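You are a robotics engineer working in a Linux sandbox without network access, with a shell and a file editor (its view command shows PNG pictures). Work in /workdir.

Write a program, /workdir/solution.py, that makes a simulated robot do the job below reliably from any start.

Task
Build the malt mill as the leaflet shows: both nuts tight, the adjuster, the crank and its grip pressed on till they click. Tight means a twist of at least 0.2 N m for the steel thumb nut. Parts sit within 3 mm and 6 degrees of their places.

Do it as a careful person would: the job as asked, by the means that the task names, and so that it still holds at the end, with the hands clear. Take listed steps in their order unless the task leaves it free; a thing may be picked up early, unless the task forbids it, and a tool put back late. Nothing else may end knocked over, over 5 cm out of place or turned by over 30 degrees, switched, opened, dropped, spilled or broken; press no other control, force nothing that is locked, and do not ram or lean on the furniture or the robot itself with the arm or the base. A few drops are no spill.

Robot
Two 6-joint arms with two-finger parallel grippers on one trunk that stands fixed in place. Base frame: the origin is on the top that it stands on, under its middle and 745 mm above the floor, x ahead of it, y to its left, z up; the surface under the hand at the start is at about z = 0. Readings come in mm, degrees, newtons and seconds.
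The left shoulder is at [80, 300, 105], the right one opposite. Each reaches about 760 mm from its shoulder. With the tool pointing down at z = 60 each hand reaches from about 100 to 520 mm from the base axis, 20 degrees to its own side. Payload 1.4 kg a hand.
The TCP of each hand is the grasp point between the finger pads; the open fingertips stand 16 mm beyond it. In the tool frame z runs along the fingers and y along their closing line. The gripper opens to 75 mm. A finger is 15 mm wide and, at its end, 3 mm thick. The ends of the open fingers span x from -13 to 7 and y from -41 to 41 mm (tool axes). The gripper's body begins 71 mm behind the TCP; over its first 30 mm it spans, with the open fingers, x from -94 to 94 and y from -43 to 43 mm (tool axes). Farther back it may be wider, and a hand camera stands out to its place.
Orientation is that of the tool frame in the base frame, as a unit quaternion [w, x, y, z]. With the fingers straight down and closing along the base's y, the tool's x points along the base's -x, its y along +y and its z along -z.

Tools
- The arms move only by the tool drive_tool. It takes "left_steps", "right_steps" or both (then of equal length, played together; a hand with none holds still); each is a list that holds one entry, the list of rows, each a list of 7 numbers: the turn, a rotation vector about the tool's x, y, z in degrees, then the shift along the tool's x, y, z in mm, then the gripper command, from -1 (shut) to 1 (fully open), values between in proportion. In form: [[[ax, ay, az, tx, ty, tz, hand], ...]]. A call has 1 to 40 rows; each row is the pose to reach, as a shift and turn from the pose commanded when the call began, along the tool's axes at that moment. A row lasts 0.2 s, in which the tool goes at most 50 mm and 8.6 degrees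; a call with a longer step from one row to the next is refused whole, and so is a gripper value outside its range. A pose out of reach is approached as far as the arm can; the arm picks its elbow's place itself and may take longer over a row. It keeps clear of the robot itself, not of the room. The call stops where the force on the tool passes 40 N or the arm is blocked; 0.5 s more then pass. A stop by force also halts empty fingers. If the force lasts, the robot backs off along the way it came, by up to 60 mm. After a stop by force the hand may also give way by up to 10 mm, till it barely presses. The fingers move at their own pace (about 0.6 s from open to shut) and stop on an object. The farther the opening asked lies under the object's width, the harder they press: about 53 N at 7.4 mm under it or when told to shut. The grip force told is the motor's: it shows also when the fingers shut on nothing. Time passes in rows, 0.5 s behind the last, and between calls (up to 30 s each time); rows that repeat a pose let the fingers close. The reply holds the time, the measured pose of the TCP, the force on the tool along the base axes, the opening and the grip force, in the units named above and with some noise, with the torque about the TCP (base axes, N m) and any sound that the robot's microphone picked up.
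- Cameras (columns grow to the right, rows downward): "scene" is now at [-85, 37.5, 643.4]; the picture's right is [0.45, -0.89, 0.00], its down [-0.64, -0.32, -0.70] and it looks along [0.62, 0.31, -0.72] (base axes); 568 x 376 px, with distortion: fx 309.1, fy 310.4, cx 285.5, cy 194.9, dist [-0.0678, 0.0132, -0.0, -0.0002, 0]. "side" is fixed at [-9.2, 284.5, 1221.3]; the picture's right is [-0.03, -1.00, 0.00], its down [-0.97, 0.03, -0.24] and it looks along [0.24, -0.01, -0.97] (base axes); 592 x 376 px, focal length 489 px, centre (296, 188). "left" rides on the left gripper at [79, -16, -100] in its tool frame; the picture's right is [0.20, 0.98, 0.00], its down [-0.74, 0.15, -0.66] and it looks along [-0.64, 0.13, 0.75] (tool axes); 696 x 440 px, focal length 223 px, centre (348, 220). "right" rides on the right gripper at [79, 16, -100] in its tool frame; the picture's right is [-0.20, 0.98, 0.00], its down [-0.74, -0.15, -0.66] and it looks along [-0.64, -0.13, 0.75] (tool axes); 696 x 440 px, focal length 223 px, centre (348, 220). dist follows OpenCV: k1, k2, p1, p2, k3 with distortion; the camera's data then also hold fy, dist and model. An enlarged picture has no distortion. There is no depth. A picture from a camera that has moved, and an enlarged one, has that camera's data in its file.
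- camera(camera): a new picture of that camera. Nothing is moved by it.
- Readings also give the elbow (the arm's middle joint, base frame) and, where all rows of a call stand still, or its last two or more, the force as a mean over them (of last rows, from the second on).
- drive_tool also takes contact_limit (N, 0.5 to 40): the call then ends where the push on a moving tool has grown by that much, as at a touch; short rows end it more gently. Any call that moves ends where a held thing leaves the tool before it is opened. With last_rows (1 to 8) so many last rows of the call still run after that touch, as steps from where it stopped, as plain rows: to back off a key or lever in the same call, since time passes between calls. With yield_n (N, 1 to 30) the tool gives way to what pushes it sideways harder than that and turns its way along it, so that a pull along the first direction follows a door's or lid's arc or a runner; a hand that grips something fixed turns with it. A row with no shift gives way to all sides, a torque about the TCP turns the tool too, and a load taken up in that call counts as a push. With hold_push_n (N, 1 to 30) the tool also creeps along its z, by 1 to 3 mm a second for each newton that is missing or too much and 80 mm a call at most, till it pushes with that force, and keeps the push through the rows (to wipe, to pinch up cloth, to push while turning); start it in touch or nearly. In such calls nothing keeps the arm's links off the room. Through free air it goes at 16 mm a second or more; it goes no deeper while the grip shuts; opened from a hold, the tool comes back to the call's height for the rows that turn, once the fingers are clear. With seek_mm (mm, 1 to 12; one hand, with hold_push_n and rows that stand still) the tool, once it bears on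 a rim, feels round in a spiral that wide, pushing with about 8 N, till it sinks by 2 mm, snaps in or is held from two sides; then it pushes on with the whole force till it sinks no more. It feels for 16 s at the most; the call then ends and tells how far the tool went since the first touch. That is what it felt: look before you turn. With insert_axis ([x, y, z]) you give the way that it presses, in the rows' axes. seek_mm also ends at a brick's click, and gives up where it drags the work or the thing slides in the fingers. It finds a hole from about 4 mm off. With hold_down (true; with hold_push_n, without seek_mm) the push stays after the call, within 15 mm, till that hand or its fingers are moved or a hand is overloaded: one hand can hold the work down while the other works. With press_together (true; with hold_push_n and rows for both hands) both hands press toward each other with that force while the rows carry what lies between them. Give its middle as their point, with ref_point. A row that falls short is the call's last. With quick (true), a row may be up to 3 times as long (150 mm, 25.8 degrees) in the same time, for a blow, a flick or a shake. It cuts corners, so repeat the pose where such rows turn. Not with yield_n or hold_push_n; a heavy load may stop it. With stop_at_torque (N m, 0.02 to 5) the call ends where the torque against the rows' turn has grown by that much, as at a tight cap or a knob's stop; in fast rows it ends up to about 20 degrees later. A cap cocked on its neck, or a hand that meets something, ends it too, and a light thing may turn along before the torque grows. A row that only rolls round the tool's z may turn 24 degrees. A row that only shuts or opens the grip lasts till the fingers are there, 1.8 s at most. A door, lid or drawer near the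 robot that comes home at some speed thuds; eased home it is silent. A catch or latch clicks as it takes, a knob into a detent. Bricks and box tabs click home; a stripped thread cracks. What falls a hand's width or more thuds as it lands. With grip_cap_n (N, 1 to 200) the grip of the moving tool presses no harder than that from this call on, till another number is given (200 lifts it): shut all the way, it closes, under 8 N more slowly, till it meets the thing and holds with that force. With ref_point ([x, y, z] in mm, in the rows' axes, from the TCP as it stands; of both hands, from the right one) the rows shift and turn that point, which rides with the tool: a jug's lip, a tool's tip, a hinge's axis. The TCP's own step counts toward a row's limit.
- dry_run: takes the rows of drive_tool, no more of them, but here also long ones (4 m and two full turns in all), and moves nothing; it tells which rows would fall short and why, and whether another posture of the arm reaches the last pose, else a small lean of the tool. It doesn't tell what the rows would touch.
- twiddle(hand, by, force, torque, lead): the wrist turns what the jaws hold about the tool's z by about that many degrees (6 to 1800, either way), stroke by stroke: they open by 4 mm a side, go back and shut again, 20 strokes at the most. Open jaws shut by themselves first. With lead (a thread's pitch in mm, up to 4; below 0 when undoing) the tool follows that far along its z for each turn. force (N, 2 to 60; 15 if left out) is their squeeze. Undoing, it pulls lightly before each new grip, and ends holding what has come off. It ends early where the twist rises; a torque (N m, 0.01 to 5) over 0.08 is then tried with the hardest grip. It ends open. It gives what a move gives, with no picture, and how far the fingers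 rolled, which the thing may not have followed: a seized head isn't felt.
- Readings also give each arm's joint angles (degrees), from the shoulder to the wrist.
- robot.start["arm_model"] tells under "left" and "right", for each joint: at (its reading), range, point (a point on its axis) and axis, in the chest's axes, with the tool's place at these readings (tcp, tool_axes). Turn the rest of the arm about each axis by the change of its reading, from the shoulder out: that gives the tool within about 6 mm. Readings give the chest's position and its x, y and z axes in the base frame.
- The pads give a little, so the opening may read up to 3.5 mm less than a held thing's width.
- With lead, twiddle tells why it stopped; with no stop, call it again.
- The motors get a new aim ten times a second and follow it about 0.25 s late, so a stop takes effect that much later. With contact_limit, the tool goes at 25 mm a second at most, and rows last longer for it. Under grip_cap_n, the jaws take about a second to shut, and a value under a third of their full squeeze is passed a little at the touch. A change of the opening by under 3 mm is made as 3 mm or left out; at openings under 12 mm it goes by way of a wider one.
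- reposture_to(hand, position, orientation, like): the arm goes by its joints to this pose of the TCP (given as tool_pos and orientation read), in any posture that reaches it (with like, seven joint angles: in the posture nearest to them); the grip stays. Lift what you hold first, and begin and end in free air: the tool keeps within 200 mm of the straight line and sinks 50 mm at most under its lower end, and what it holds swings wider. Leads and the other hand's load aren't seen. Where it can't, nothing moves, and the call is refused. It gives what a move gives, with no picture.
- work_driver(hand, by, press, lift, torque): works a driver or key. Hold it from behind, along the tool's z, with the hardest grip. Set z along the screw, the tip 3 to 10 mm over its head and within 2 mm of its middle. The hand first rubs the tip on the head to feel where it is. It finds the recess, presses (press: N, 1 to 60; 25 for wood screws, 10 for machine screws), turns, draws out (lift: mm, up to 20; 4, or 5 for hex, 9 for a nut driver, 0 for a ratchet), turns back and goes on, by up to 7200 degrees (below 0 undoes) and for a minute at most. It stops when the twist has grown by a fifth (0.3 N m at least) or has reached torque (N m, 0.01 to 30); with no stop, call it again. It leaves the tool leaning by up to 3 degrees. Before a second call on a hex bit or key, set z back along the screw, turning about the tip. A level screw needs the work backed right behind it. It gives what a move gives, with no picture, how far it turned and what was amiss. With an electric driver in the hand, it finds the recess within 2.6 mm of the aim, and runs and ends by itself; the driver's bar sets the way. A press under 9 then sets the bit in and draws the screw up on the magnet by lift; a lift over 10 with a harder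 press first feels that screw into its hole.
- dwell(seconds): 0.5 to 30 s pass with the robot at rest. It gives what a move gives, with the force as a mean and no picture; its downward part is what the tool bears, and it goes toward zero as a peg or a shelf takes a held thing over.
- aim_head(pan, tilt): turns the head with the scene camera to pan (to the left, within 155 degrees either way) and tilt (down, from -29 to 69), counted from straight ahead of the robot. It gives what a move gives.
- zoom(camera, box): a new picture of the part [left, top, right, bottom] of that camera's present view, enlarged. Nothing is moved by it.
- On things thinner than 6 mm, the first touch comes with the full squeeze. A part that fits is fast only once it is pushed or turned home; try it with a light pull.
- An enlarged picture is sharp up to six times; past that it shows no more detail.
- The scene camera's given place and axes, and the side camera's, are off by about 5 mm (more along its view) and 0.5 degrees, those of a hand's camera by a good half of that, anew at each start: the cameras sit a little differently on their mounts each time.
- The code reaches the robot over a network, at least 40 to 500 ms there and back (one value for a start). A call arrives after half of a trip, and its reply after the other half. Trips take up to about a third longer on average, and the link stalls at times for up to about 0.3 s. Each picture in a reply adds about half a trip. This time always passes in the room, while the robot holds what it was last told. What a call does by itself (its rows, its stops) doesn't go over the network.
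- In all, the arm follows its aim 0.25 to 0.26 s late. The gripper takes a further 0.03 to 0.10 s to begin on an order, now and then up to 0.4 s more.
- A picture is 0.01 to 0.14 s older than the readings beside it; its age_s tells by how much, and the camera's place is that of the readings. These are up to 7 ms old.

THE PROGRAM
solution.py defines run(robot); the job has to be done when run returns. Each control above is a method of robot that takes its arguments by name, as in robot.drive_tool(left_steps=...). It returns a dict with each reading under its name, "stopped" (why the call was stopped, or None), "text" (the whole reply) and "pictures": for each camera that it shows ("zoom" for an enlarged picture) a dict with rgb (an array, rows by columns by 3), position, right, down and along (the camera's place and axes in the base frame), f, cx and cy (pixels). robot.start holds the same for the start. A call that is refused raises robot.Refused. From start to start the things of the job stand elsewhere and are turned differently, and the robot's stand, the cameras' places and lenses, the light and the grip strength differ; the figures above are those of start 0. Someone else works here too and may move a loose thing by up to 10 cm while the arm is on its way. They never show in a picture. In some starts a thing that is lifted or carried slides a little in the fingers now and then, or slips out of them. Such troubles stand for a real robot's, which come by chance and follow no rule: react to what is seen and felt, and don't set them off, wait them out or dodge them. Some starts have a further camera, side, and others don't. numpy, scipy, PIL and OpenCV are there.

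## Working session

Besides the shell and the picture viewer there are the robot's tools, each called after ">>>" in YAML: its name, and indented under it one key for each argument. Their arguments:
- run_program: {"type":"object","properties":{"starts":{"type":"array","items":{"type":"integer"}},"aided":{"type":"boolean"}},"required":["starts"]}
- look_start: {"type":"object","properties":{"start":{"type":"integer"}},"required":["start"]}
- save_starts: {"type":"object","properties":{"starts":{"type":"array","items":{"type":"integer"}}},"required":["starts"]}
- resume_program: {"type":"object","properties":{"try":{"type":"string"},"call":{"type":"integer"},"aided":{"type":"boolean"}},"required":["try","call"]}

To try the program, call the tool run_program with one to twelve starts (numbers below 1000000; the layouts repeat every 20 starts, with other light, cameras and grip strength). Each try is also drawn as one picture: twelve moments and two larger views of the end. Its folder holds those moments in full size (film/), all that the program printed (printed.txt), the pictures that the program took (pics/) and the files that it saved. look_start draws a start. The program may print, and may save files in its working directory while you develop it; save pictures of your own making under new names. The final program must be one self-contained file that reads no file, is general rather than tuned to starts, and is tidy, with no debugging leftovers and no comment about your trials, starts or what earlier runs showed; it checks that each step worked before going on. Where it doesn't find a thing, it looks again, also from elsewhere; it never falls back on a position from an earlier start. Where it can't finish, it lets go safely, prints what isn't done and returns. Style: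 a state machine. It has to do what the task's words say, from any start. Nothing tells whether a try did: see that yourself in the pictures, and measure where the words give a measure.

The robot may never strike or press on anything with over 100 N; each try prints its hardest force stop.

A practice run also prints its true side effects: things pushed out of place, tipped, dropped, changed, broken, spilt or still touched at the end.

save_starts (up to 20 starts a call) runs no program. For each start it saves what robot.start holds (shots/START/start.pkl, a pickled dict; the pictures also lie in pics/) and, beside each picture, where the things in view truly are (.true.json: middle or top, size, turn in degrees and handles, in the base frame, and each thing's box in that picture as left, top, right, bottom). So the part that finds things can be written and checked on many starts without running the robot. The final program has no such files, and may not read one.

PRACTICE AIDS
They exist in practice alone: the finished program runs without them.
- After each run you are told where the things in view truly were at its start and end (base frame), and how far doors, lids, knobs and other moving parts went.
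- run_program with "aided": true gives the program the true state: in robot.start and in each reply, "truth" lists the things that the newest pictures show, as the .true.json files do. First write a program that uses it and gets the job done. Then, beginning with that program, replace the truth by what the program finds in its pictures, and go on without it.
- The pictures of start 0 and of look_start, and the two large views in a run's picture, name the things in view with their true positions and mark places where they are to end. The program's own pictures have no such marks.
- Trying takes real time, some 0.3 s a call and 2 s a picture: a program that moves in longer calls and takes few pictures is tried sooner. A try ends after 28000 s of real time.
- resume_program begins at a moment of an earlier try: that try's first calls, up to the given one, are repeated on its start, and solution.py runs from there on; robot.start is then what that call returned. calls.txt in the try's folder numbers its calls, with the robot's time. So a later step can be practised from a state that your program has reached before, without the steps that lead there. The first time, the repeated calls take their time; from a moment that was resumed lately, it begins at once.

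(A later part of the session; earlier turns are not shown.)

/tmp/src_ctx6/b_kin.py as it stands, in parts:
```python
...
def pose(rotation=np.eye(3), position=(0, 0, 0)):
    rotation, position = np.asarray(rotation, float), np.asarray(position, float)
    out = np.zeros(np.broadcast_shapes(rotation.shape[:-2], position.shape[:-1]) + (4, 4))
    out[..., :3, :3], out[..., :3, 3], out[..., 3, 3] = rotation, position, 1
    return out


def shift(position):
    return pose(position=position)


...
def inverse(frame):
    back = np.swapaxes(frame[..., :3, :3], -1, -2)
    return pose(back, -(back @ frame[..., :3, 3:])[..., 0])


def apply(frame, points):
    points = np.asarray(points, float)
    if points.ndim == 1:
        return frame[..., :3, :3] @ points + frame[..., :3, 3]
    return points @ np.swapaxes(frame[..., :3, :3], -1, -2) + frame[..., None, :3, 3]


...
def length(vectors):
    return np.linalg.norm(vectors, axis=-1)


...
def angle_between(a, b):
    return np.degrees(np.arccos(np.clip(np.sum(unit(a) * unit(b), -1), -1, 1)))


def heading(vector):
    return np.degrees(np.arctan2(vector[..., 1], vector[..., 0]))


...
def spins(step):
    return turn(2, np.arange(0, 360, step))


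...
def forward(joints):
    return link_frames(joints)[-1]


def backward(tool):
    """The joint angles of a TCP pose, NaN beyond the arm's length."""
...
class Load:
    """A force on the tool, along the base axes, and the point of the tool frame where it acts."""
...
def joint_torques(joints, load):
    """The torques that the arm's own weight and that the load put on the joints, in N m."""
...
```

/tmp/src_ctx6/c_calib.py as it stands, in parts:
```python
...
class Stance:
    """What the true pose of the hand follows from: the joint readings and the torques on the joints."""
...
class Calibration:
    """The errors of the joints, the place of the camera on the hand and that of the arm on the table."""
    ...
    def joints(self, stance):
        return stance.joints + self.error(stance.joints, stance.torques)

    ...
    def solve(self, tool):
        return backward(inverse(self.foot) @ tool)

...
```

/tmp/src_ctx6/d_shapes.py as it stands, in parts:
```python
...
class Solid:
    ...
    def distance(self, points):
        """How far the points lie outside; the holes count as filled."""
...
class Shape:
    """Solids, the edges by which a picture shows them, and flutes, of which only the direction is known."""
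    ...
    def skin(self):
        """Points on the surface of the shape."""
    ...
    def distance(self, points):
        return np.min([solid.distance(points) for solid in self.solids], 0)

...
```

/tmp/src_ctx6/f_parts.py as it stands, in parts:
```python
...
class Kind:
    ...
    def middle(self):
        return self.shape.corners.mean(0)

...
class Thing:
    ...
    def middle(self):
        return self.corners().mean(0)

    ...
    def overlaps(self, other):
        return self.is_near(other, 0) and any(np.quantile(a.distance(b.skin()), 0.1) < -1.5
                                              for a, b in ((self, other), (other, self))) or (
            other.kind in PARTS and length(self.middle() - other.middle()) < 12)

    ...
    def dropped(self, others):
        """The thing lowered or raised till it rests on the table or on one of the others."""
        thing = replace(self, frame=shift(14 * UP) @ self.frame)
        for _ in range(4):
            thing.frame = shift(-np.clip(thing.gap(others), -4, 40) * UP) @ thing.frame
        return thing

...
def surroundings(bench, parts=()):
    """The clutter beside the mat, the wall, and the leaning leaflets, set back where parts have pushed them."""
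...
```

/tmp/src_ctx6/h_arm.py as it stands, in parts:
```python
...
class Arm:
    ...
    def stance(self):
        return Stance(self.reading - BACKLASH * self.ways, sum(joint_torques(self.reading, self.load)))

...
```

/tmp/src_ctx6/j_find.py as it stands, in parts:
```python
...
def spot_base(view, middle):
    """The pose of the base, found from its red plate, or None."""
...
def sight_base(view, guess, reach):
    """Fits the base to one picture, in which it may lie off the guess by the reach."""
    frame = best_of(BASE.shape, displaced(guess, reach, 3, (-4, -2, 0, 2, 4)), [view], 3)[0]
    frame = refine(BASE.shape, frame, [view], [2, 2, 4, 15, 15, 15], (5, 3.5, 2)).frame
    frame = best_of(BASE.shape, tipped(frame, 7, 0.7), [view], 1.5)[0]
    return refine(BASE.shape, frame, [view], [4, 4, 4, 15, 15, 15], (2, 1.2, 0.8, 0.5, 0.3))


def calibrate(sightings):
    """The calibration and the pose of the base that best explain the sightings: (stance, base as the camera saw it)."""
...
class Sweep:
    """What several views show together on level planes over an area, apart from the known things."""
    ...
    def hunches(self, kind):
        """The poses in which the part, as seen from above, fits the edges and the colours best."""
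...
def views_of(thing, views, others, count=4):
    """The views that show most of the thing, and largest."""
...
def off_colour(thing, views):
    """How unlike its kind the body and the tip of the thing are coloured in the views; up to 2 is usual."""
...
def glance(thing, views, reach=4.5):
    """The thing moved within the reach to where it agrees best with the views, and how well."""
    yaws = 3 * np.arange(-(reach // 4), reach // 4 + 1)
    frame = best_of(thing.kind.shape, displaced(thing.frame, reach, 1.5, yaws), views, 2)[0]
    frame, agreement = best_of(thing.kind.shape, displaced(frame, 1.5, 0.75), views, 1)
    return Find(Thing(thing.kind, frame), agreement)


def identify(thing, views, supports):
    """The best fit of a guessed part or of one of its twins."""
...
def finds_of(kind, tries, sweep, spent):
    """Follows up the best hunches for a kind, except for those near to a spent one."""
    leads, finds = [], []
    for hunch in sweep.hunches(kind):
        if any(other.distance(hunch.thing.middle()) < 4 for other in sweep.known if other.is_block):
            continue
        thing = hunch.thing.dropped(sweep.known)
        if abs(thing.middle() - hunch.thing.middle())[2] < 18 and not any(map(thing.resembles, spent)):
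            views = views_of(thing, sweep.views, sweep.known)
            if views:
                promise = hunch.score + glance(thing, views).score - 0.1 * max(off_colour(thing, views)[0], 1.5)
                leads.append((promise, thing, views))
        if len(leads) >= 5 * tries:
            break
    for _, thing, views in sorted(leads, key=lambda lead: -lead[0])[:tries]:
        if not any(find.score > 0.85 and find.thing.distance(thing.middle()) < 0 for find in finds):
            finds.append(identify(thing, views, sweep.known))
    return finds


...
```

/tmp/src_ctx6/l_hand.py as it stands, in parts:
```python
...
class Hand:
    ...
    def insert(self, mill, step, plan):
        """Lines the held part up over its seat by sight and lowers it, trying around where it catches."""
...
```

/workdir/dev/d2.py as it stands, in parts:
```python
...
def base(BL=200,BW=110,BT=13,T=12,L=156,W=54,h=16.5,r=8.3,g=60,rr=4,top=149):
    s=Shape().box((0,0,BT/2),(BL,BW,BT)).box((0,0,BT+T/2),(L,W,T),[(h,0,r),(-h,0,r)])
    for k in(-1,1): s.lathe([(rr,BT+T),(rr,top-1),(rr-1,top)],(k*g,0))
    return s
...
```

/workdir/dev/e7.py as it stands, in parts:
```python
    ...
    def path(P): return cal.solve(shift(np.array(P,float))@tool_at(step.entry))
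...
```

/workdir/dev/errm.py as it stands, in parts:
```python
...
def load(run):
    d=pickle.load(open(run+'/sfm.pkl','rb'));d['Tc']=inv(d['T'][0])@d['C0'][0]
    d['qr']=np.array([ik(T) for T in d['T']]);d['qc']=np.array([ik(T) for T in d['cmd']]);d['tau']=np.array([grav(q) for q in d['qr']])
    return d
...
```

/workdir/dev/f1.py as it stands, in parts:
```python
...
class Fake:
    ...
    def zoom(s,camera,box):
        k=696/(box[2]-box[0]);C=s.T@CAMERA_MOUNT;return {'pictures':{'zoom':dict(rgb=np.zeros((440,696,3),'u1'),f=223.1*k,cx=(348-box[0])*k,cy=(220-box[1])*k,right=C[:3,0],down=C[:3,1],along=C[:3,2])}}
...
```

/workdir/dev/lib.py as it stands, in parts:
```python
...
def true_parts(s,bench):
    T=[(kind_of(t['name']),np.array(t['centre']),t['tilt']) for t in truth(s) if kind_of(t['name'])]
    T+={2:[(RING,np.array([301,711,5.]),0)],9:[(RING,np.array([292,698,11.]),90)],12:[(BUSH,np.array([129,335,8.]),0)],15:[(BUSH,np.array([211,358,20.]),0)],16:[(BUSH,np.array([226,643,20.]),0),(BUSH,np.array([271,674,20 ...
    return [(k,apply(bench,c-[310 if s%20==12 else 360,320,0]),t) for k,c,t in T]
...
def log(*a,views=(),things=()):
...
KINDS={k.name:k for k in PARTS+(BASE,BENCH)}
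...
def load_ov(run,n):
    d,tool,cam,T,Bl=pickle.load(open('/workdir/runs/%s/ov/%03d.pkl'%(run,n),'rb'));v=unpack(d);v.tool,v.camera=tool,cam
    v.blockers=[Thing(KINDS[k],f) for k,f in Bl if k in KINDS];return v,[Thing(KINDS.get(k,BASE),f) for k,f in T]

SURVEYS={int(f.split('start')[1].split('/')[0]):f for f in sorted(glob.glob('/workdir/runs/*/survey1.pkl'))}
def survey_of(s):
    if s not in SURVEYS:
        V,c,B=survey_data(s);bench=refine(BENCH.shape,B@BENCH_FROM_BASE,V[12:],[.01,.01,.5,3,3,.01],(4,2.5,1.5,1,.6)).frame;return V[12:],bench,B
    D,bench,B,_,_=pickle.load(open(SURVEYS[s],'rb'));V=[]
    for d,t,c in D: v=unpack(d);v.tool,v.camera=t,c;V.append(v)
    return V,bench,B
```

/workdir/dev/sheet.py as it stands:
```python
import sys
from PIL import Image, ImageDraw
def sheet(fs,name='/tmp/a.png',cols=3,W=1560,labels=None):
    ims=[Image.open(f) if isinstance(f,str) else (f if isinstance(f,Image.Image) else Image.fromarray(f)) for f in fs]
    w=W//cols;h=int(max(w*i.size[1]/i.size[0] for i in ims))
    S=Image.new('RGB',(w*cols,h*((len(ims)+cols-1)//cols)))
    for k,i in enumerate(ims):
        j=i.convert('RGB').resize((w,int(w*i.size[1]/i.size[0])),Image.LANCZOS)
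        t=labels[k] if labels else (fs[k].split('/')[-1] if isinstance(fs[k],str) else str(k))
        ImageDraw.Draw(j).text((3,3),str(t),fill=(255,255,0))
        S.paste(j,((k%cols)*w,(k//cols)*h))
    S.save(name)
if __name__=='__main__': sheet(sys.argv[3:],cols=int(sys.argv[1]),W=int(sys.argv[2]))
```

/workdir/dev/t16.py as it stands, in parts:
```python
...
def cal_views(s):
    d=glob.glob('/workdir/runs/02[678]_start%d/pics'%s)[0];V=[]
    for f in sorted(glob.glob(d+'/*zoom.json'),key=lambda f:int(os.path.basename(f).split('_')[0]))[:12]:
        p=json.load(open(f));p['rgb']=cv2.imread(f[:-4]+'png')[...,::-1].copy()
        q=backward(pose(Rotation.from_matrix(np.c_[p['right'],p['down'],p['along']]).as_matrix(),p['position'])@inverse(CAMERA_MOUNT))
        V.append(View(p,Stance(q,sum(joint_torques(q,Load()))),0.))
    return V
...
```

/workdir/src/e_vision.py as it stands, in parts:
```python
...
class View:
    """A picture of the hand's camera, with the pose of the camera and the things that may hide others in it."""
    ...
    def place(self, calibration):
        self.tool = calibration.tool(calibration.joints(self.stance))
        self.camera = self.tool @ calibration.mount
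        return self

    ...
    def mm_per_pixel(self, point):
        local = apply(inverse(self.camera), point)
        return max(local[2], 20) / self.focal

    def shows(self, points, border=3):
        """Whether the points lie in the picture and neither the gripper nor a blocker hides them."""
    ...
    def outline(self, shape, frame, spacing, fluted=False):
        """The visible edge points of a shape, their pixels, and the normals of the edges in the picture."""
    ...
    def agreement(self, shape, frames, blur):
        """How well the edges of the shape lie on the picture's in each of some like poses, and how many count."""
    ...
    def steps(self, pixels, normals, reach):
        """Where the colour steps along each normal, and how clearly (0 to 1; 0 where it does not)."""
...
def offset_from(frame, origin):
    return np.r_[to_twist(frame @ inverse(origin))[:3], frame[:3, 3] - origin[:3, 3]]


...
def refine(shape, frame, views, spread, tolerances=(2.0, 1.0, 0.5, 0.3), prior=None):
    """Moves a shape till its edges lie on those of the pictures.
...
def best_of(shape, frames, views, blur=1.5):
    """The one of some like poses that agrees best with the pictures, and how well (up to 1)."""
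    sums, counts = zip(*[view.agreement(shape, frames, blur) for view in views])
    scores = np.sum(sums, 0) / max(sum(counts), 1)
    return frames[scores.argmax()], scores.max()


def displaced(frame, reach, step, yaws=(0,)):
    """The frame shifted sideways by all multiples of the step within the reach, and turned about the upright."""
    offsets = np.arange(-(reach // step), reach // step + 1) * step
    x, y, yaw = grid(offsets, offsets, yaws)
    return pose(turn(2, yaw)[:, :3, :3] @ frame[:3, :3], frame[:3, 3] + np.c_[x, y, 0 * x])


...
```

```bash
cd /workdir/dev; cat > t17.py <<'E'
from lib import *
for s,f in SURVEYS.items():
    D=pickle.load(open(f,'rb'))[0];fs=sorted(glob.glob(os.path.dirname(f)+'/pics/*zoom.json'),key=lambda f:int(os.path.basename(f).split('_')[0]))[12:30]
    o=[]
    for (d,_,_),g in zip(D,fs):
        p=json.load(open(g));o.append(apply(inverse(forward(d['joints'])),np.array(p['position'],float))-CAMERA_MOUNT[:3,3])
    o=np.array(o);print(s,np.median(o,0),length(o-np.median(o,0)).max().round(2))
E
python3 t17.py | tr '\n' ';'; P=../runs/028_start211/pics; ls $P | grep png | sed -n '10,13p'; python3 sheet.py 3 1500 $P/018_zoom.png $P/020_zoom.png ../runs/027_start200/pics/010_zoom.png; sed -n '5,12p' ../runs/027_start200/calls.txt | tr '\n' ';'; ls ../runs/027_start200/pics | grep png | sed -n '5,9p'
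```

```text
100 [-1.2   0.41 -0.03] 2.12;103 [-0.65  0.86 -0.26] 2.17;109 [0.12 0.5  0.67] 1.58;113 [-1.13 -0.09  0.26] 1.99;200 [-1.29  0.07  0.31] 1.67;201 [-1.13 -0.16  0.53] 1.65;202 [-0.63  1.   -0.37] 1.78;203 [-1.    0.73 -0.22] 1.55;204 [0.06 0.55 0.5 ] 1.3;207 [-0.53 -0.04  0.53] 2.1;210 [-0.57 -0.31  0.71] 1.69;211 [ 0.   -0.05  0.95] 1.96;214 [-0.78  0.72 -0.03] 1.66;215 [-0.92  0.74 -0.13] 1.55;216 [-1.42 -0.1   0.18] 1.73;219 [-0.08  0.36  0.81] 2.3;018_zoom.png
021_zoom.png
024_zoom.png
027_zoom.png
5 13.4 s drive_tool;6 13.8 s zoom;7 17.4 s drive_tool;8 17.8 s zoom;9 22.3 s drive_tool;10 22.7 s zoom;11 28.5 s drive_tool;12 28.9 s zoom;005_zoom.png
007_zoom.png
010_zoom.png
013_zoom.png
016_zoom.pngTraceback (most recent call last):
  File "/workdir/dev/sheet.py", line 13, in <module>
    if __name__=='__main__': sheet(sys.argv[3:],cols=int(sys.argv[1]),W=int(sys.argv[2]))
                             ~~~~~^^^^^^^^^^^^^^^^^^^^^^^^^^^^^^^^^^^^^^^^^^^^^^^^^^^^^^^
  File "/workdir/dev/sheet.py", line 4, in sheet
    ims=[Image.open(f) if isinstance(f,str) else (f if isinstance(f,Image.Image) else Image.fromarray(f)) for f in fs]
         ~~~~~~~~~~^^^
    fp = builtins.open(filename, "rb")
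FileNotFoundError: [Errno 2] No such file or directory: '../runs/028_start211/pics/020_zoom.png'
```

```bash
cd /workdir/dev; P=../runs/028_start211/pics; ls $P | grep zoom.png | head -9 | tr '\n' ' '; python3 sheet.py 3 1500 $P/021_zoom.png $P/024_zoom.png ../runs/027_start200/pics/010_zoom.png; for f in $P/018 $P/021 $P/024 ../runs/027_start200/pics/010; do tr -d ' \n' < ${f}_zoom.json; echo; done
```

```text
005_zoom.png 007_zoom.png 010_zoom.png 013_zoom.png 016_zoom.png 018_zoom.png 021_zoom.png 024_zoom.png 027_zoom.png {"position":[244.4,290.6,353.8],"right":[-0.4942,-0.8058,-0.3264],"down":[-0.869,0.4479,0.2101],"along":[-0.0231,0.3875,-0.9216],"f":505.9,"cx":222.2,"cy":460.3,"age_s":0.033}
{"position":[173.6,303.1,322.4],"right":[-0.3441,-0.6467,-0.6806],"down":[-0.7698,0.6094,-0.1898],"along":[0.5375,0.4587,-0.7076],"f":419.6,"cx":64.1,"cy":366.7,"age_s":0.047}
{"position":[287.9,281.1,374.8],"right":[-0.2291,-0.6484,-0.726],"down":[-0.85,0.4967,-0.1753],"along":[0.4742,0.5769,-0.665],"f":552.7,"cx":-166.0,"cy":137.0,"age_s":0.037}
{"position":[164.4,295.1,313.3],"right":[-0.3219,-0.5949,-0.7366],"down":[-0.7498,0.6351,-0.1852],"along":[0.578,0.4927,-0.6506],"f":419.6,"cx":86.6,"cy":353.5,"age_s":0.039}
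```

View /tmp/a.png

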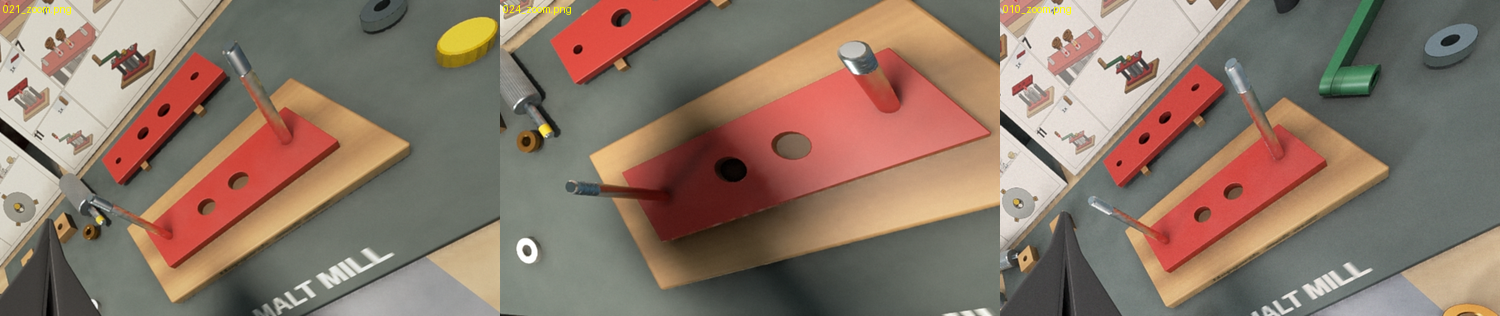

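```bash
cd /workdir; sed -n '17,20p' runs/028_start211/calls.txt; cat > solution.py <<'E'
import sys;sys.path.insert(0,'/workdir/dev')
from lib import *
def run(robot):
    r=robot.start;print(r['text'][:900])
    for i in range(3):
        p=robot.zoom(camera='left',box=[380,120,660,297])['pictures']['zoom'];print(p['position'],p['right'],p['along'],p.get('age_s'))
        r=robot.dwell(seconds=0.5);print(r['left_joint angles'],r['left_tool_pos'],r['left_wrist_force'],r['left_wrist_torque'])
E
```

```text
17 44.5 s drive_tool
18 44.9 s zoom
19 49.5 s drive_tool
20 49.9 s zoom
```

>>> resume_program:
  try: "028_start211"
  call: 17

```text
start 211: the program ran to its end; ended at 51 s after 6 calls; force stops 0; side effects: none; picture: runs/029_start211/film.png
truly, at the start (base frame, mm): bronze bush middle [250.0, 732.0, 8.0], turned -157.0 degrees; bronze bush middle [182.0, 707.0, 8.0], turned 98.0 degrees; bronze bush middle [345.0, 659.0, 20.0], turned 121.0 degrees; bronze bush middle [412.0, 470.0, 20.0], turned 10.0 degrees; long drive roller middle [438.0, 697.0, 72.0], turned 13.0 degrees; short idler roller middle [469.0, 455.0, 28.0], turned -80.0 degrees; white thrust ring middle [241.0, 526.0, 17.0], turned -14.0 degrees; black spacer tube middle [470.0, 150.0, 59.0], turned -90.0 degrees; white thrust ring middle [319.0, 522.0, 17.0], turned -8.0 degrees; black spacer tube middle [470.0, 80.0, 59.0], turned -90.0 degrees; red end plate middle [460.0, 320.0, 27.0], turned -90.0 degrees; steel thumb nut middle [362.0, 158.0, 20.0], turned -10.0 degrees; steel thumb nut middle [412.0, 3.0, 20.0], turned -17.0 degrees; yellow gap adjuster middle [300.0, 160.0, 20.0], turned -86.0 degrees; green crank middle [382.0, 79.0, 23.0], turned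 12.0 degrees; wooden crank grip middle [180.0, -5.0, 17.0], turned -75.0 degrees
truly, at the end (base frame, mm): bronze bush middle [250.0, 732.0, 8.0], turned -157.0 degrees; bronze bush middle [182.0, 707.0, 8.0], turned 98.0 degrees; bronze bush middle [345.0, 659.0, 20.0], turned 121.0 degrees; bronze bush middle [412.0, 470.0, 20.0], turned 10.0 degrees; long drive roller middle [438.0, 697.0, 72.0], turned 13.0 degrees; short idler roller middle [469.0, 455.0, 28.0], turned -80.0 degrees; white thrust ring middle [241.0, 526.0, 17.0], turned -14.0 degrees; black spacer tube middle [470.0, 150.0, 59.0], turned -90.0 degrees; white thrust ring middle [319.0, 522.0, 17.0], turned -8.0 degrees; black spacer tube middle [470.0, 80.0, 59.0], turned -90.0 degrees; red end plate middle [460.0, 320.0, 27.0], turned -90.0 degrees; steel thumb nut middle [362.0, 158.0, 20.0], turned -10.0 degrees; steel thumb nut middle [412.0, 3.0, 20.0], turned -17.0 degrees; yellow gap adjuster middle [300.0, 160.0, 20.0], turned -86.0 degrees; green crank middle [382.0, 79.0, 23.0], turned 12.0 degrees; wooden crank grip middle [180.0, -5.0, 17.0], turned -75.0 degrees
time_s: 44.5
left_tool_pos: [351.6, 352.8, 288.9]
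left_orientation: [-0.317, 0.735, -0.396, 0.45]
left_wrist_force: [0.9, 1.1, 0.3]
left_wrist_torque: [-0.02, 0.0, -0.02]
left_grip_width: 0.0
left_finger_force: 38.7
left_joint angles: [-29.7, -43.7, 0.0, 131.0, 27.6, 69.0, 107.1]
left_elbow: [-81.0, 220.1, 296.0]
right_tool_pos: [395.7, -297.1, 134.1]
right_orientation: [-0.016, 0.0, 1.0, 0.001]
right_wrist_force: [0.2, 0.6, 0.2]
right_wrist_torque: [0.0, -0.02, -0.04]
right_grip_width: 75.0
right_finger_force: 0.0
right_joint angles: [0.4, 26.3, 0.0, 70.4, 85.1, 89.9, 0.4]
right_elbow: [197.0, -298.9, 342.2]
left joints allow a turn about the tool's z of: [230.0, 0.0]
chest position: [0.1, 0.1, 105.1]
chest axes: [[1.0, 0.0, 0.0], [0.0, 1.0, 0.0], [0.0, 0.0, 1.0]]
head pan, tilt: [33.2, 51.8]
[287.9 281.  374.4] [-0.23 -0.65 -0.73] [ 0.47  0.58 -0.66] 0.037
[-29.7, -43.7, 0.0, 131.0, 27.1, 69.0, 107.9] [352.3, 353.5, 291.3] [0.0, 0.0, 0.1] [0.02, 0.01, 0.03]
[288.3 281.8 376. ] [-0.22 -0.66 -0.72] [ 0.47  0.57 -0.67] 0.037
[-29.7, -43.7, 0.0, 131.0, 27.1, 69.0, 107.9] [352.3, 353.5, 291.4] [0.2, -0.4, -0.6] [0.0, 0.03, 0.01]
[288.3 281.8 376.1] [-0.22 -0.66 -0.72] [ 0.47  0.57 -0.67] 0.037
[-29.7, -43.7, 0.0, 131.0, 27.1, 69.0, 107.9] [352.3, 353.5, 291.4] [-0.4, -0.5, 0.1] [-0.01, 0.03, 0.01]
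```

```bash
cd /workdir/dev; cat > t18.py <<'E'
from t16 import *
V=cal_views(211);c=Calibration();base=spot_base(V[0].place(c),np.array([340,310,30.]));S=[(V[0].stance,inverse(V[0].camera)@base)];c,base=calibrate(S)
for v in V[1:]:
    fit=sight_base(v.place(c),base,36 if len(S)<5 else 9);S.append((v.stance,inverse(v.camera)@fit.frame));c,base=calibrate(S)
for f in sorted(glob.glob('/workdir/runs/029_start211/pics/*zoom.json'))[-3:]:
    p=json.load(open(f));p['rgb']=cv2.imread(f[:-4]+'png')[...,::-1].copy()
    q=backward(pose(Rotation.from_matrix(np.c_[p['right'],p['down'],p['along']]).as_matrix(),p['position'])@inverse(CAMERA_MOUNT))
    v=View(p,Stance(q,sum(joint_torques(q,Load()))),0.).place(c);fit=sight_base(v,base,36);print(f[-13:],q.round(1),fit.support,offset_from(fit.frame,base),v.stance.torques)
for i in (6,7):
    v=V[i].place(c);m=S[i][1];print(i,'true-model joints',c.solve(base@inverse(m)@inverse(c.mount))-c.joints(v.stance),v.stance.torques)
E
python3 t18.py
```

```text
025_zoom.json [-29.4 -43.6 131.1  26.9  69.2 107.3] 0.5758331808827086 [ -4.29  -0.32   1.39   2.93 -18.07   5.97] [ 0.    0.51  6.13  1.27  0.07 -0.  ]
027_zoom.json [-29.4 -43.6 131.   26.9  69.3 108.1] 0.5786861608492123 [ 0.2   0.14 -0.03 -1.12  1.4  -0.29] [ 0.    0.5   6.13  1.27  0.07 -0.  ]
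029_zoom.json [-29.4 -43.6 131.   26.9  69.3 108.1] 0.5758232431246306 [ 0.2   0.15 -0.05 -1.12  1.43 -0.23] [0.   0.5  6.13 1.27 0.07 0.  ]
6 true-model joints [ 0.48 -0.91  0.75 -3.72  0.02  4.39] [ 0.   -0.34  5.41  0.47  0.37  0.  ]
7 true-model joints [ 0.27 -0.15  0.27 -0.33  0.18 -4.36] [0.   0.51 6.13 1.27 0.07 0.  ]
```

```bash
cd /workdir/dev
cat > t18.py <<'E'
from t16 import *
s=211
V=cal_views(s);c=Calibration();base=spot_base(V[0].place(c),np.array([340,310,30.]));S=[(V[0].stance,inverse(V[0].camera)@base)];c,base=calibrate(S)
for i,v in enumerate(V):
    if i in (0,6,7): continue
    fit=sight_base(v.place(c),base,36 if len(S)<5 else 9);S.append((v.stance,inverse(v.camera)@fit.frame));c,base=calibrate(S)
print(c.errors)
W,bench,B=survey_of(s);W=[v.place(c) for v in W];bench=refine(BENCH.shape,base@BENCH_FROM_BASE,W,[.01,.01,.5,3,3,.01],(4,2.5,1.5,1,.6)).frame
F=[Thing(KINDS[n],f) for n,f,sc,b in pickle.load(open('/tmp/finds%d.pkl'%s,'rb')) if not b];T=true_parts(s,bench)
for i,v in enumerate(W):
        out=[]
        for p in F:
            if p.kind.shape.size<45 and v.shows(p.skin()).mean()>.99:
                k,cc,t=min(T,key=lambda x:length(x[1]-p.middle()));fr=shift(cc-p.middle())@p.frame
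                f,a=best_of(p.kind.shape,displaced(fr,10,.5),[v],1)
                if a>.3: out.append((f-fr)[:2,3])
        if out: print(i,np.median(out,0),end='; ')
E
python3 t18.py
```

```text
[[ 0.   -0.62  0.33 -5.19 -1.84 -0.27]
 [ 0.    0.03  0.02  0.3   0.59  0.6 ]
 [ 0.    0.26  0.   -0.01  0.29  0.  ]
 [ 0.14  0.07 -0.   -0.15  0.44  0.  ]]
1 [ 0.5 -0.5]; 2 [ 1.5 -0.5]; 3 [-0.5 -0.5]; 4 [0.  0.5]; 5 [-0.5  0. ]; 6 [ 1.5  -1.25]; 7 [-1. -1.]; 9 [0.5 3.5]; 10 [0.  1.5]; 11 [0.5 1.5]; 12 [0.5 2.5]; 13 [0.  1.5]; 14 [-1.  1.]; 16 [-3.5  2. ]; 17 [-1.5  2.5]; 
```

```bash
cd /workdir/dev; cat > t19.py <<'E'
from lib import *
for s in (204,215):
    V,bench,B=survey_of(s);known=[Thing(BASE,B),Thing(BENCH,bench)]+surroundings(bench)
    sw=Sweep(V,bench[:3,3]-[330,490,0],bench[:3,3]+[250,530,0],known,(0,12,26));c=[c for k,c,t in true_parts(s,bench) if k is CRANK][0]
    H=sw.hunches(CRANK);print([(i,round(float(h.score),2),(h.thing.middle()-c).round().tolist(),round(h.thing.frame[2,2],2)) for i,h in enumerate(H) if length((h.thing.middle()-c)[:2])<12][:5],H[0].score)
    for f in finds_of(CRANK,5,sw,[]): print(round(f.score,2),(f.thing.middle()-c).round(),f.thing.gap(known),[f.thing.overlaps(k) for k in known[:2]])
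E
python3 t19.py
```

```text
[(0, 0.68, [1.0, -2.0, -0.0], np.float64(1.0)), (1, 0.59, [1.0, 6.0, -15.0], np.float64(-0.94)), (2, 0.56, [-1.0, 0.0, -9.0], np.float64(0.97)), (6, 0.36, [9.0, 2.0, -9.0], np.float64(0.0)), (10, 0.26, [11.0, -2.0, -35.0], np.float64(0.0))] 0.6807265281677246
-0.0 [22. -2.  3.] 2.891972306618406 [False, False]
-0.28 [ 9.  8. -3.] -7.66484498986739 [False, True]
-0.39 [-44. 143. -21.] -5.989864383690087 [False, False]
-0.25 [24. -4. -4.] -2.690301077192885 [False, False]
-0.19 [117. 554. -23.] -2.722461088006842 [False, False]
[(0, 0.69, [-1.0, -2.0, 0.0], np.float64(1.0)), (1, 0.64, [-1.0, -2.0, -8.0], np.float64(0.97)), (2, 0.58, [-1.0, 2.0, -15.0], np.float64(-0.94)), (12, 0.35, [9.0, -0.0, -9.0], np.float64(0.0)), (82, 0.23, [9.0, 4.0, -35.0], np.float64(0.0))] 0.6887307484655535
-0.12 [13.  4.  0.] -2.007117195253855 [False, False]
-0.28 [ 12. -12.   3.] 6.279681733058204 [False, False]
-0.16 [160. 301.   1.] 0.8805748312611854 [False, False]
-0.27 [129. 283. -10.] -5.8704799458653945 [False, False]
-0.28 [-11. 602. -30.] -5.362585318412528 [False, False]
```

```bash
cd /workdir/dev; cat > t19.py <<'E'
from lib import *
for s in (204,215):
    V,bench,B=survey_of(s);known=[Thing(BASE,B),Thing(BENCH,bench)]+surroundings(bench)
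    sw=Sweep(V,bench[:3,3]-[330,490,0],bench[:3,3]+[250,530,0],known,(0,12,26));c=[c for k,c,t in true_parts(s,bench) if k is CRANK][0]
    h=sw.hunches(CRANK)[0];t=h.thing.dropped(known);vs=views_of(t,V,known);print(heading(h.thing.frame[:3,0]),t.middle()-c,len(vs),glance(t,vs).score,off_colour(t,vs),identify(t,vs,known).score, identify(t,vs,known).thing.middle()-c)
E
python3 t19.py
```

```text
91.9422692677214 [ 0.87 -1.98 24.01] 2 0.2550194481183833 (np.float64(2.431138815165224), np.float64(1.8140326712870178)) 0.5569447897862406 [ 0.87 -0.81 -0.92]
91.9422692677214 [-0.61 -2.   23.98] 1 0.3972733566204085 (np.float64(1.039203619026401), np.float64(2.7491920572604664)) 0.8547814570433738 [ 0.2  -0.69  0.85]
```

```bash
cd /workdir; python3 - <<'E'
s=open('src/j_find.py').read()
old=s[s.index("        thing = hunch.thing.dropped(sweep.known)\n"):s.index("        if len(leads) >= 5 * tries:")]
new='''        middle = hunch.thing.middle()
        rests = (Thing(kind, shift(middle) @ spin @ shift(-middle) @ hunch.thing.frame).dropped(sweep.known)
                 for spin in spins(180))
        thing = next((thing for thing in rests if abs(thing.middle() - middle)[2] < 18), None)
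        views = thing and not any(map(thing.resembles, spent)) and views_of(thing, sweep.views, sweep.known)
        if views:
            promise = hunch.score + glance(thing, views).score - 0.1 * max(off_colour(thing, views)[0], 1.5)
            leads.append((promise, thing, views))
'''
s=s.replace(old,new)
open('src/j_find.py','w').write(s)
E
cd dev; cat > t20.py <<'E'
from lib import *
for s in map(int,sys.argv[1:]):
    V,bench,B=survey_of(s);known=[Thing(BASE,B),Thing(BENCH,bench)]+surroundings(bench);T=true_parts(s,bench);out=[]
    sw=Sweep(V,bench[:3,3]-[330,490,0],bench[:3,3]+[250,530,0],known,(0,12,26))
    for k in PARTS:
        for f in finds_of(k,4+2*sum(st.kind is k for st in LEAFLET),sw,[]):
            p=f.thing;d,t=min((length(p.middle()-c),t) for kk,c,t in T if kk is p.kind);tl=angle_between(p.frame[:3,2],UP)
            good=d<8 and (abs(tl-t)<18 or p.kind.reversible or abs(180-tl-t)<18);near=min((p.distance(c),kk.name) for kk,c,t in T)
            out.append((p.kind.name,p.frame,f.score,good,near[1] if near[0]<4 else ''))
    pickle.dump(out,open('/tmp/lab%d.pkl'%s,'wb'))
E
export OMP_NUM_THREADS=1; (python3 t20.py 200 201 202 203 204 207 100 103 45 66 8 > /tmp/o1 2>&1 &  python3 t20.py 210 211 214 215 216 219 109 113 12 57 38 > /tmp/o2 2>&1; wait); cat /tmp/o1 /tmp/o2
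```

```text
(no output)
```

```bash
cd /workdir/dev; cat > t21.py <<'E'
from lib import *
def feats(p,views):
    k=p.kind;shape=Shape().add(k.shape,-k.middle);fr=p.frame@shift(k.middle);rows=[]
    for v in views:
        f=refine(shape,fr,[v],[.4,.4,.4,1.5,1.5,.5],(1.5,.8,.5))
        pts,px,nm=v.outline(shape,f.frame,np.clip(shape.size/50,1.2,6))
        if len(pts)<8: continue
        w=max(.5/v.mm_per_pixel(pts.mean(0)),.7);where,cl=v.steps(px,nm,5)
        m=(cl*np.exp(-.5*(where/w)**2)).max(1)-.5*np.minimum(2.5*w*cl.mean(1),1);wt=1/((nm@nm.T)**8).sum(1)
        a,n=v.agreement(shape,f.frame[None],1)
        rows.append((len(pts),f.support,wt@m/wt.sum(),a[0]/max(n,1)))
    r=np.array(rows);return list(r[:,0]@r[:,1:]/r[:,0].sum()) if len(r) else [0,0,0]
for s in map(int,sys.argv[1:]):
    V,bench,B=survey_of(s);known=[Thing(BASE,B),Thing(BENCH,bench)]+surroundings(bench);out=[]
    for n,f,sc,good,near in pickle.load(open('/tmp/lab%d.pkl'%s,'rb')):
        if sc<.15 and not good: continue
        p=Thing(KINDS[n],f);vs=views_of(p,V,known)
        if vs: out.append((s,n,good,near,sc,*feats(p,vs),*off_colour(p,vs),p.gap(known),len(vs),f))
    pickle.dump(out,open('/tmp/feat%d.pkl'%s,'wb'))
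E
export OMP_NUM_THREADS=1; (python3 t21.py 200 201 202 203 204 207 100 103 45 66 8 > /tmp/o1 2>&1 &  python3 t21.py 210 211 214 215 216 219 109 113 12 57 38 > /tmp/o2 2>&1; wait); cat /tmp/o1 /tmp/o2
cat > t22.py <<'E'
from lib import *
R=[r for f in glob.glob('/tmp/feat*.pkl') for r in pickle.load(open(f,'rb'))]
def pen(r,cb=.15,c0=2): return cb*max(r[8]-c0,0)+np.clip(.07*(r[9]-2),0,.3)+np.clip(.04*(abs(r[10])-2),0,.25)
for name,fn in dict(old=lambda r:r[4],single=lambda r:r[5]+.5*r[7]-pen(r),bal=lambda r:r[6]+.5*r[7]-pen(r),mix=lambda r:(r[6]+.5*r[7]-pen(r)+r[4])/2,bal2=lambda r:r[6]+.5*r[7]-pen(r,.2,1.5)).items():
    o=[]
    for k in PARTS:
        G={}
        for r in R:
            if r[1]==k.name and r[2]: key=(r[0],*np.round(Thing(k,r[-1]).middle()[:2]/400*0+0),) ;G.setdefault(r[0],[]).append(r)
        g=[]
        for s,rs in G.items():
            rs=sorted(rs,key=fn)[::-1];keep=[]
            for r in rs:
                if all(length(Thing(k,r[-1]).middle()-Thing(k,q[-1]).middle())>15 for q in keep): keep.append(r)
            g+=[fn(r) for r in keep]
        b=sorted(fn(r) for r in R if r[1]==k.name and not r[2] and not r[3])[::-1]+[0,0,0];g=sorted(g)
        o.append('%s(%d) %.2f %.2f/%.2f %.2f'%(k.name[:5],len(g),g[2],g[0],b[0],b[2]))
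    print(name,' | '.join(o))
E
python3 t22.py
```

```text
old bush(84) 0.69 0.55/0.66 0.61 | long (22) 0.56 0.36/0.48 0.43 | short(22) 0.53 0.49/0.34 0.24 | ring(43) 1.00 0.83/0.83 0.61 | tube(44) 0.83 0.69/0.78 0.69 | end p(22) 0.60 0.35/0.24 0.21 | nut(44) 0.92 0.85/0.84 0.00 | adjus(22) 0.83 0.74/0.00 0.00 | crank(22) 0.79 0.75/0.43 0.33 | grip(21) 0.57 0.48/0.49 0.47
single bush(84) 0.80 0.56/0.68 0.61 | long (22) 0.59 0.44/0.50 0.44 | short(22) 0.58 0.54/0.33 0.26 | ring(43) 1.07 1.01/0.82 0.63 | tube(44) 0.86 0.71/0.78 0.72 | end p(22) 0.66 0.62/0.18 -0.05 | nut(44) 1.04 1.01/0.87 0.00 | adjus(22) 0.87 0.75/0.00 0.00 | crank(22) 0.85 0.77/0.52 0.40 | grip(21) 0.60 0.51/0.52 0.49
bal bush(84) 0.79 0.56/0.56 0.52 | long (22) 0.58 0.43/0.48 0.41 | short(22) 0.58 0.52/0.33 0.26 | ring(43) 1.06 1.01/0.82 0.53 | tube(44) 0.83 0.81/0.73 0.64 | end p(22) 0.66 0.60/0.06 -0.06 | nut(44) 1.05 1.01/0.79 0.00 | adjus(22) 0.88 0.75/0.00 0.00 | crank(22) 0.82 0.78/0.42 0.33 | grip(21) 0.62 0.50/0.51 0.47
mix bush(84) 0.71 0.55/0.61 0.56 | long (22) 0.57 0.39/0.48 0.42 | short(22) 0.55 0.53/0.33 0.25 | ring(43) 1.04 0.94/0.83 0.57 | tube(44) 0.82 0.76/0.76 0.66 | end p(22) 0.61 0.47/0.15 0.09 | nut(44) 0.99 0.96/0.81 0.00 | adjus(22) 0.87 0.74/0.00 0.00 | crank(22) 0.82 0.76/0.42 0.32 | grip(21) 0.59 0.49/0.50 0.47
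bal2 bush(84) 0.78 0.31/0.52 0.50 | long (22) 0.58 0.43/0.48 0.32 | short(22) 0.58 0.52/0.33 0.26 | ring(43) 1.01 0.97/0.82 0.47 | tube(44) 0.83 0.77/0.59 0.59 | end p(22) 0.38 0.30/-0.13 -0.39 | nut(44) 0.99 0.89/0.73 0.00 | adjus(22) 0.77 0.59/0.00 0.00 | crank(22) 0.75 0.65/0.34 0.31 | grip(21) 0.62 0.50/0.45 0.44
```

```bash
cd /workdir/dev; cat > t23.py <<'E'
from lib import *
R=[r for f in glob.glob('/tmp/feat*.pkl') for r in pickle.load(open(f,'rb'))]
for k in (LONG_ROLLER,SHORT_ROLLER,GRIP):
    for good in (1,0):
        rs=sorted([r for r in R if r[1]==k.name and bool(r[2])==good and not (r[3] and not good)],key=lambda r:(r[6]+.5*r[7])*(1 if good else -1))[:4]
        for r in rs: print(k.name[:5],good,r[0],np.array(r[5:12],float),Thing(k,r[-1]).middle().round(),round(r[-1][2,2],1))
acc={}
for run in glob.glob('/workdir/runs/026_*'):
    for l in open(run+'/log.txt'):
        m=re.match(r'(study|sight|gauge) (grip|long roller|short roller|crank) .*?([01]\.\d\d) .*?((?:#\d+ )+)',l)
        if m and float(m[3])>(.55 if m[1]=='study' else .3):
            for n in re.findall(r'\d+',m[4]):
                v,T=load_ov(os.path.basename(run),int(n));p=T[0];pts,px,nm=v.outline(p.kind.shape,p.frame,1.5)
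                if len(pts)<8: continue
                w=max(.5/v.mm_per_pixel(pts.mean(0)),.7);where,cl=v.steps(px,nm,max(5,int(2.5*w)));me=(cl*np.exp(-.5*(where/w)**2)).max(1);loc=apply(inverse(p.frame),pts)
                for (x,y,z),a in zip(loc,me):
                    r=np.hypot(x-100*(x>60 and p.kind is CRANK),y);arc=[(round(A[3],1),round(A[2],1)) for A in p.kind.shape.arcs if abs(A[2]-z)<.01 and abs(A[3]-r)<.01]
                    acc.setdefault((p.kind.name[:5],arc[0] if arc else 'line'),[]).append(a)
print('; '.join('%s %s %d %.2f'%(k[0],str(k[1]).replace('np.float64',''),len(a),np.mean(a)) for k,a in sorted(acc.items(),key=str)))
E
python3 t23.py
```

```text
long  1 8 [0.31 0.3  0.57 0.41 3.66 0.78 2.  ] [451. 613.  49.] 0.1
long  1 113 [ 0.32  0.31  0.6   1.17  1.51 -5.6   4.  ] [440. 635.  23.] -0.1
long  1 215 [0.4  0.36 0.53 0.99 2.18 0.16 3.  ] [436. 670.  29.] 0.0
long  1 215 [0.4  0.37 0.54 1.01 2.16 0.27 3.  ] [436. 670.  29.] 0.0
long  0 219 [0.3  0.28 0.4  0.99 0.   0.15 2.  ] [503. 335.  32.] 0.0
long  0 219 [ 0.29  0.29  0.38  0.61  0.   -0.5   2.  ] [503. 342.  30.] -0.0
long  0 207 [ 0.21  0.19  0.45  1.95  0.   -1.51  1.  ] [528. 347.  20.] 0.1
short 1 12 [0.3  0.27 0.6  0.41 2.74 0.73 1.  ] [446. 577.  28.] -0.0
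short 1 12 [ 0.31  0.28  0.58  0.37  3.38 -0.75  1.  ] [446. 577.  27.] 0.0
short 1 12 [ 0.31  0.28  0.6   0.38  3.32 -0.94  1.  ] [446. 577.  27.] 0.0
short 1 216 [ 0.38  0.34  0.6   1.41  1.59 -5.97  3.  ] [472. 661.  22.] -0.0
short 0 211 [0.12 0.12 0.41 0.99 0.   0.06 1.  ] [255. 717.  67.] -1.0
short 0 8 [ 0.12  0.12  0.4   1.01  0.   -0.48  1.  ] [183. 730.  66.] -1.0
short 0 204 [ 0.14  0.14  0.25  1.39  0.   -1.41  1.  ] [329. 433.  77.] -1.0
grip 1 210 [ 0.39  0.39  0.37  0.95  0.   -0.46  2.  ] [146.  39.  12.] 0.0
grip 1 38 [ 0.37  0.36  0.55  0.32  0.   -0.32  2.  ] [492. -98.  12.] 0.0
grip 1 214 [ 0.41  0.43  0.42  1.25  0.   -1.33  2.  ] [435. 207.  25.] 0.1
grip 1 201 [ 0.42  0.41  0.5   0.97  0.   -1.7   3.  ] [418. -90.  10.] 0.0
grip 0 109 [ 0.32  0.3   0.55  4.92  0.   -1.29  1.  ] [422. 514.  47.] 1.0
grip 0 207 [ 0.35  0.37  0.39  2.15  0.   -2.93  1.  ] [172. 840.  10.] 0.0
grip 0 12 [ 0.35  0.37  0.39  1.73  0.   -8.87  2.  ] [173. 831.   5.] 0.1
grip 0 57 [ 0.3   0.32  0.41  2.11  0.   -4.63  1.  ] [115. 226.   7.] 0.0
crank line 12967 0.78; crank (10.6, 0) 1060 0.74; crank (10.6, 24) 232 0.77; crank (11, 24) 1001 0.57; crank (11, 32) 1943 0.66; crank (2.6, 68) 478 0.55; crank (3.4, 32) 369 0.56; crank (3.4, 67) 492 0.56; crank (5.5, 0) 90 0.61; grip line 3073 0.90; grip (10.5, 0) 664 0.80; grip (11.5, 1) 1033 0.87; grip (11.5, 40) 1019 0.34; grip (11.5, 57) 1334 0.66; grip (4.2, 0) 113 0.62; grip (4.2, 40) 8 0.16; grip (9.5, 60) 1331 0.55; long  line 7687 0.74; long  (15, 16) 1388 0.76; long  (15, 92) 1573 0.75; long  (16, 17) 1670 0.70; long  (16, 91) 1847 0.70; long  (4, 0) 367 0.34; long  (4, 145) 336 0.45; long  (5, 1) 459 0.43; long  (5, 144) 531 0.57; long  (5, 16) 177 0.62; long  (5, 92) 213 0.69; short line 6849 0.79; short (15, 16) 1482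 0.78; short (15, 92) 1498 0.76; short (16, 17) 1785 0.74; short (16, 91) 1797 0.73; short (4, 0) 417 0.44; short (4, 133) 389 0.46; short (5, 1) 513 0.45; short (5, 132) 577 0.76; short (5, 16) 207 0.62; short (5, 92) 271 0.73
```

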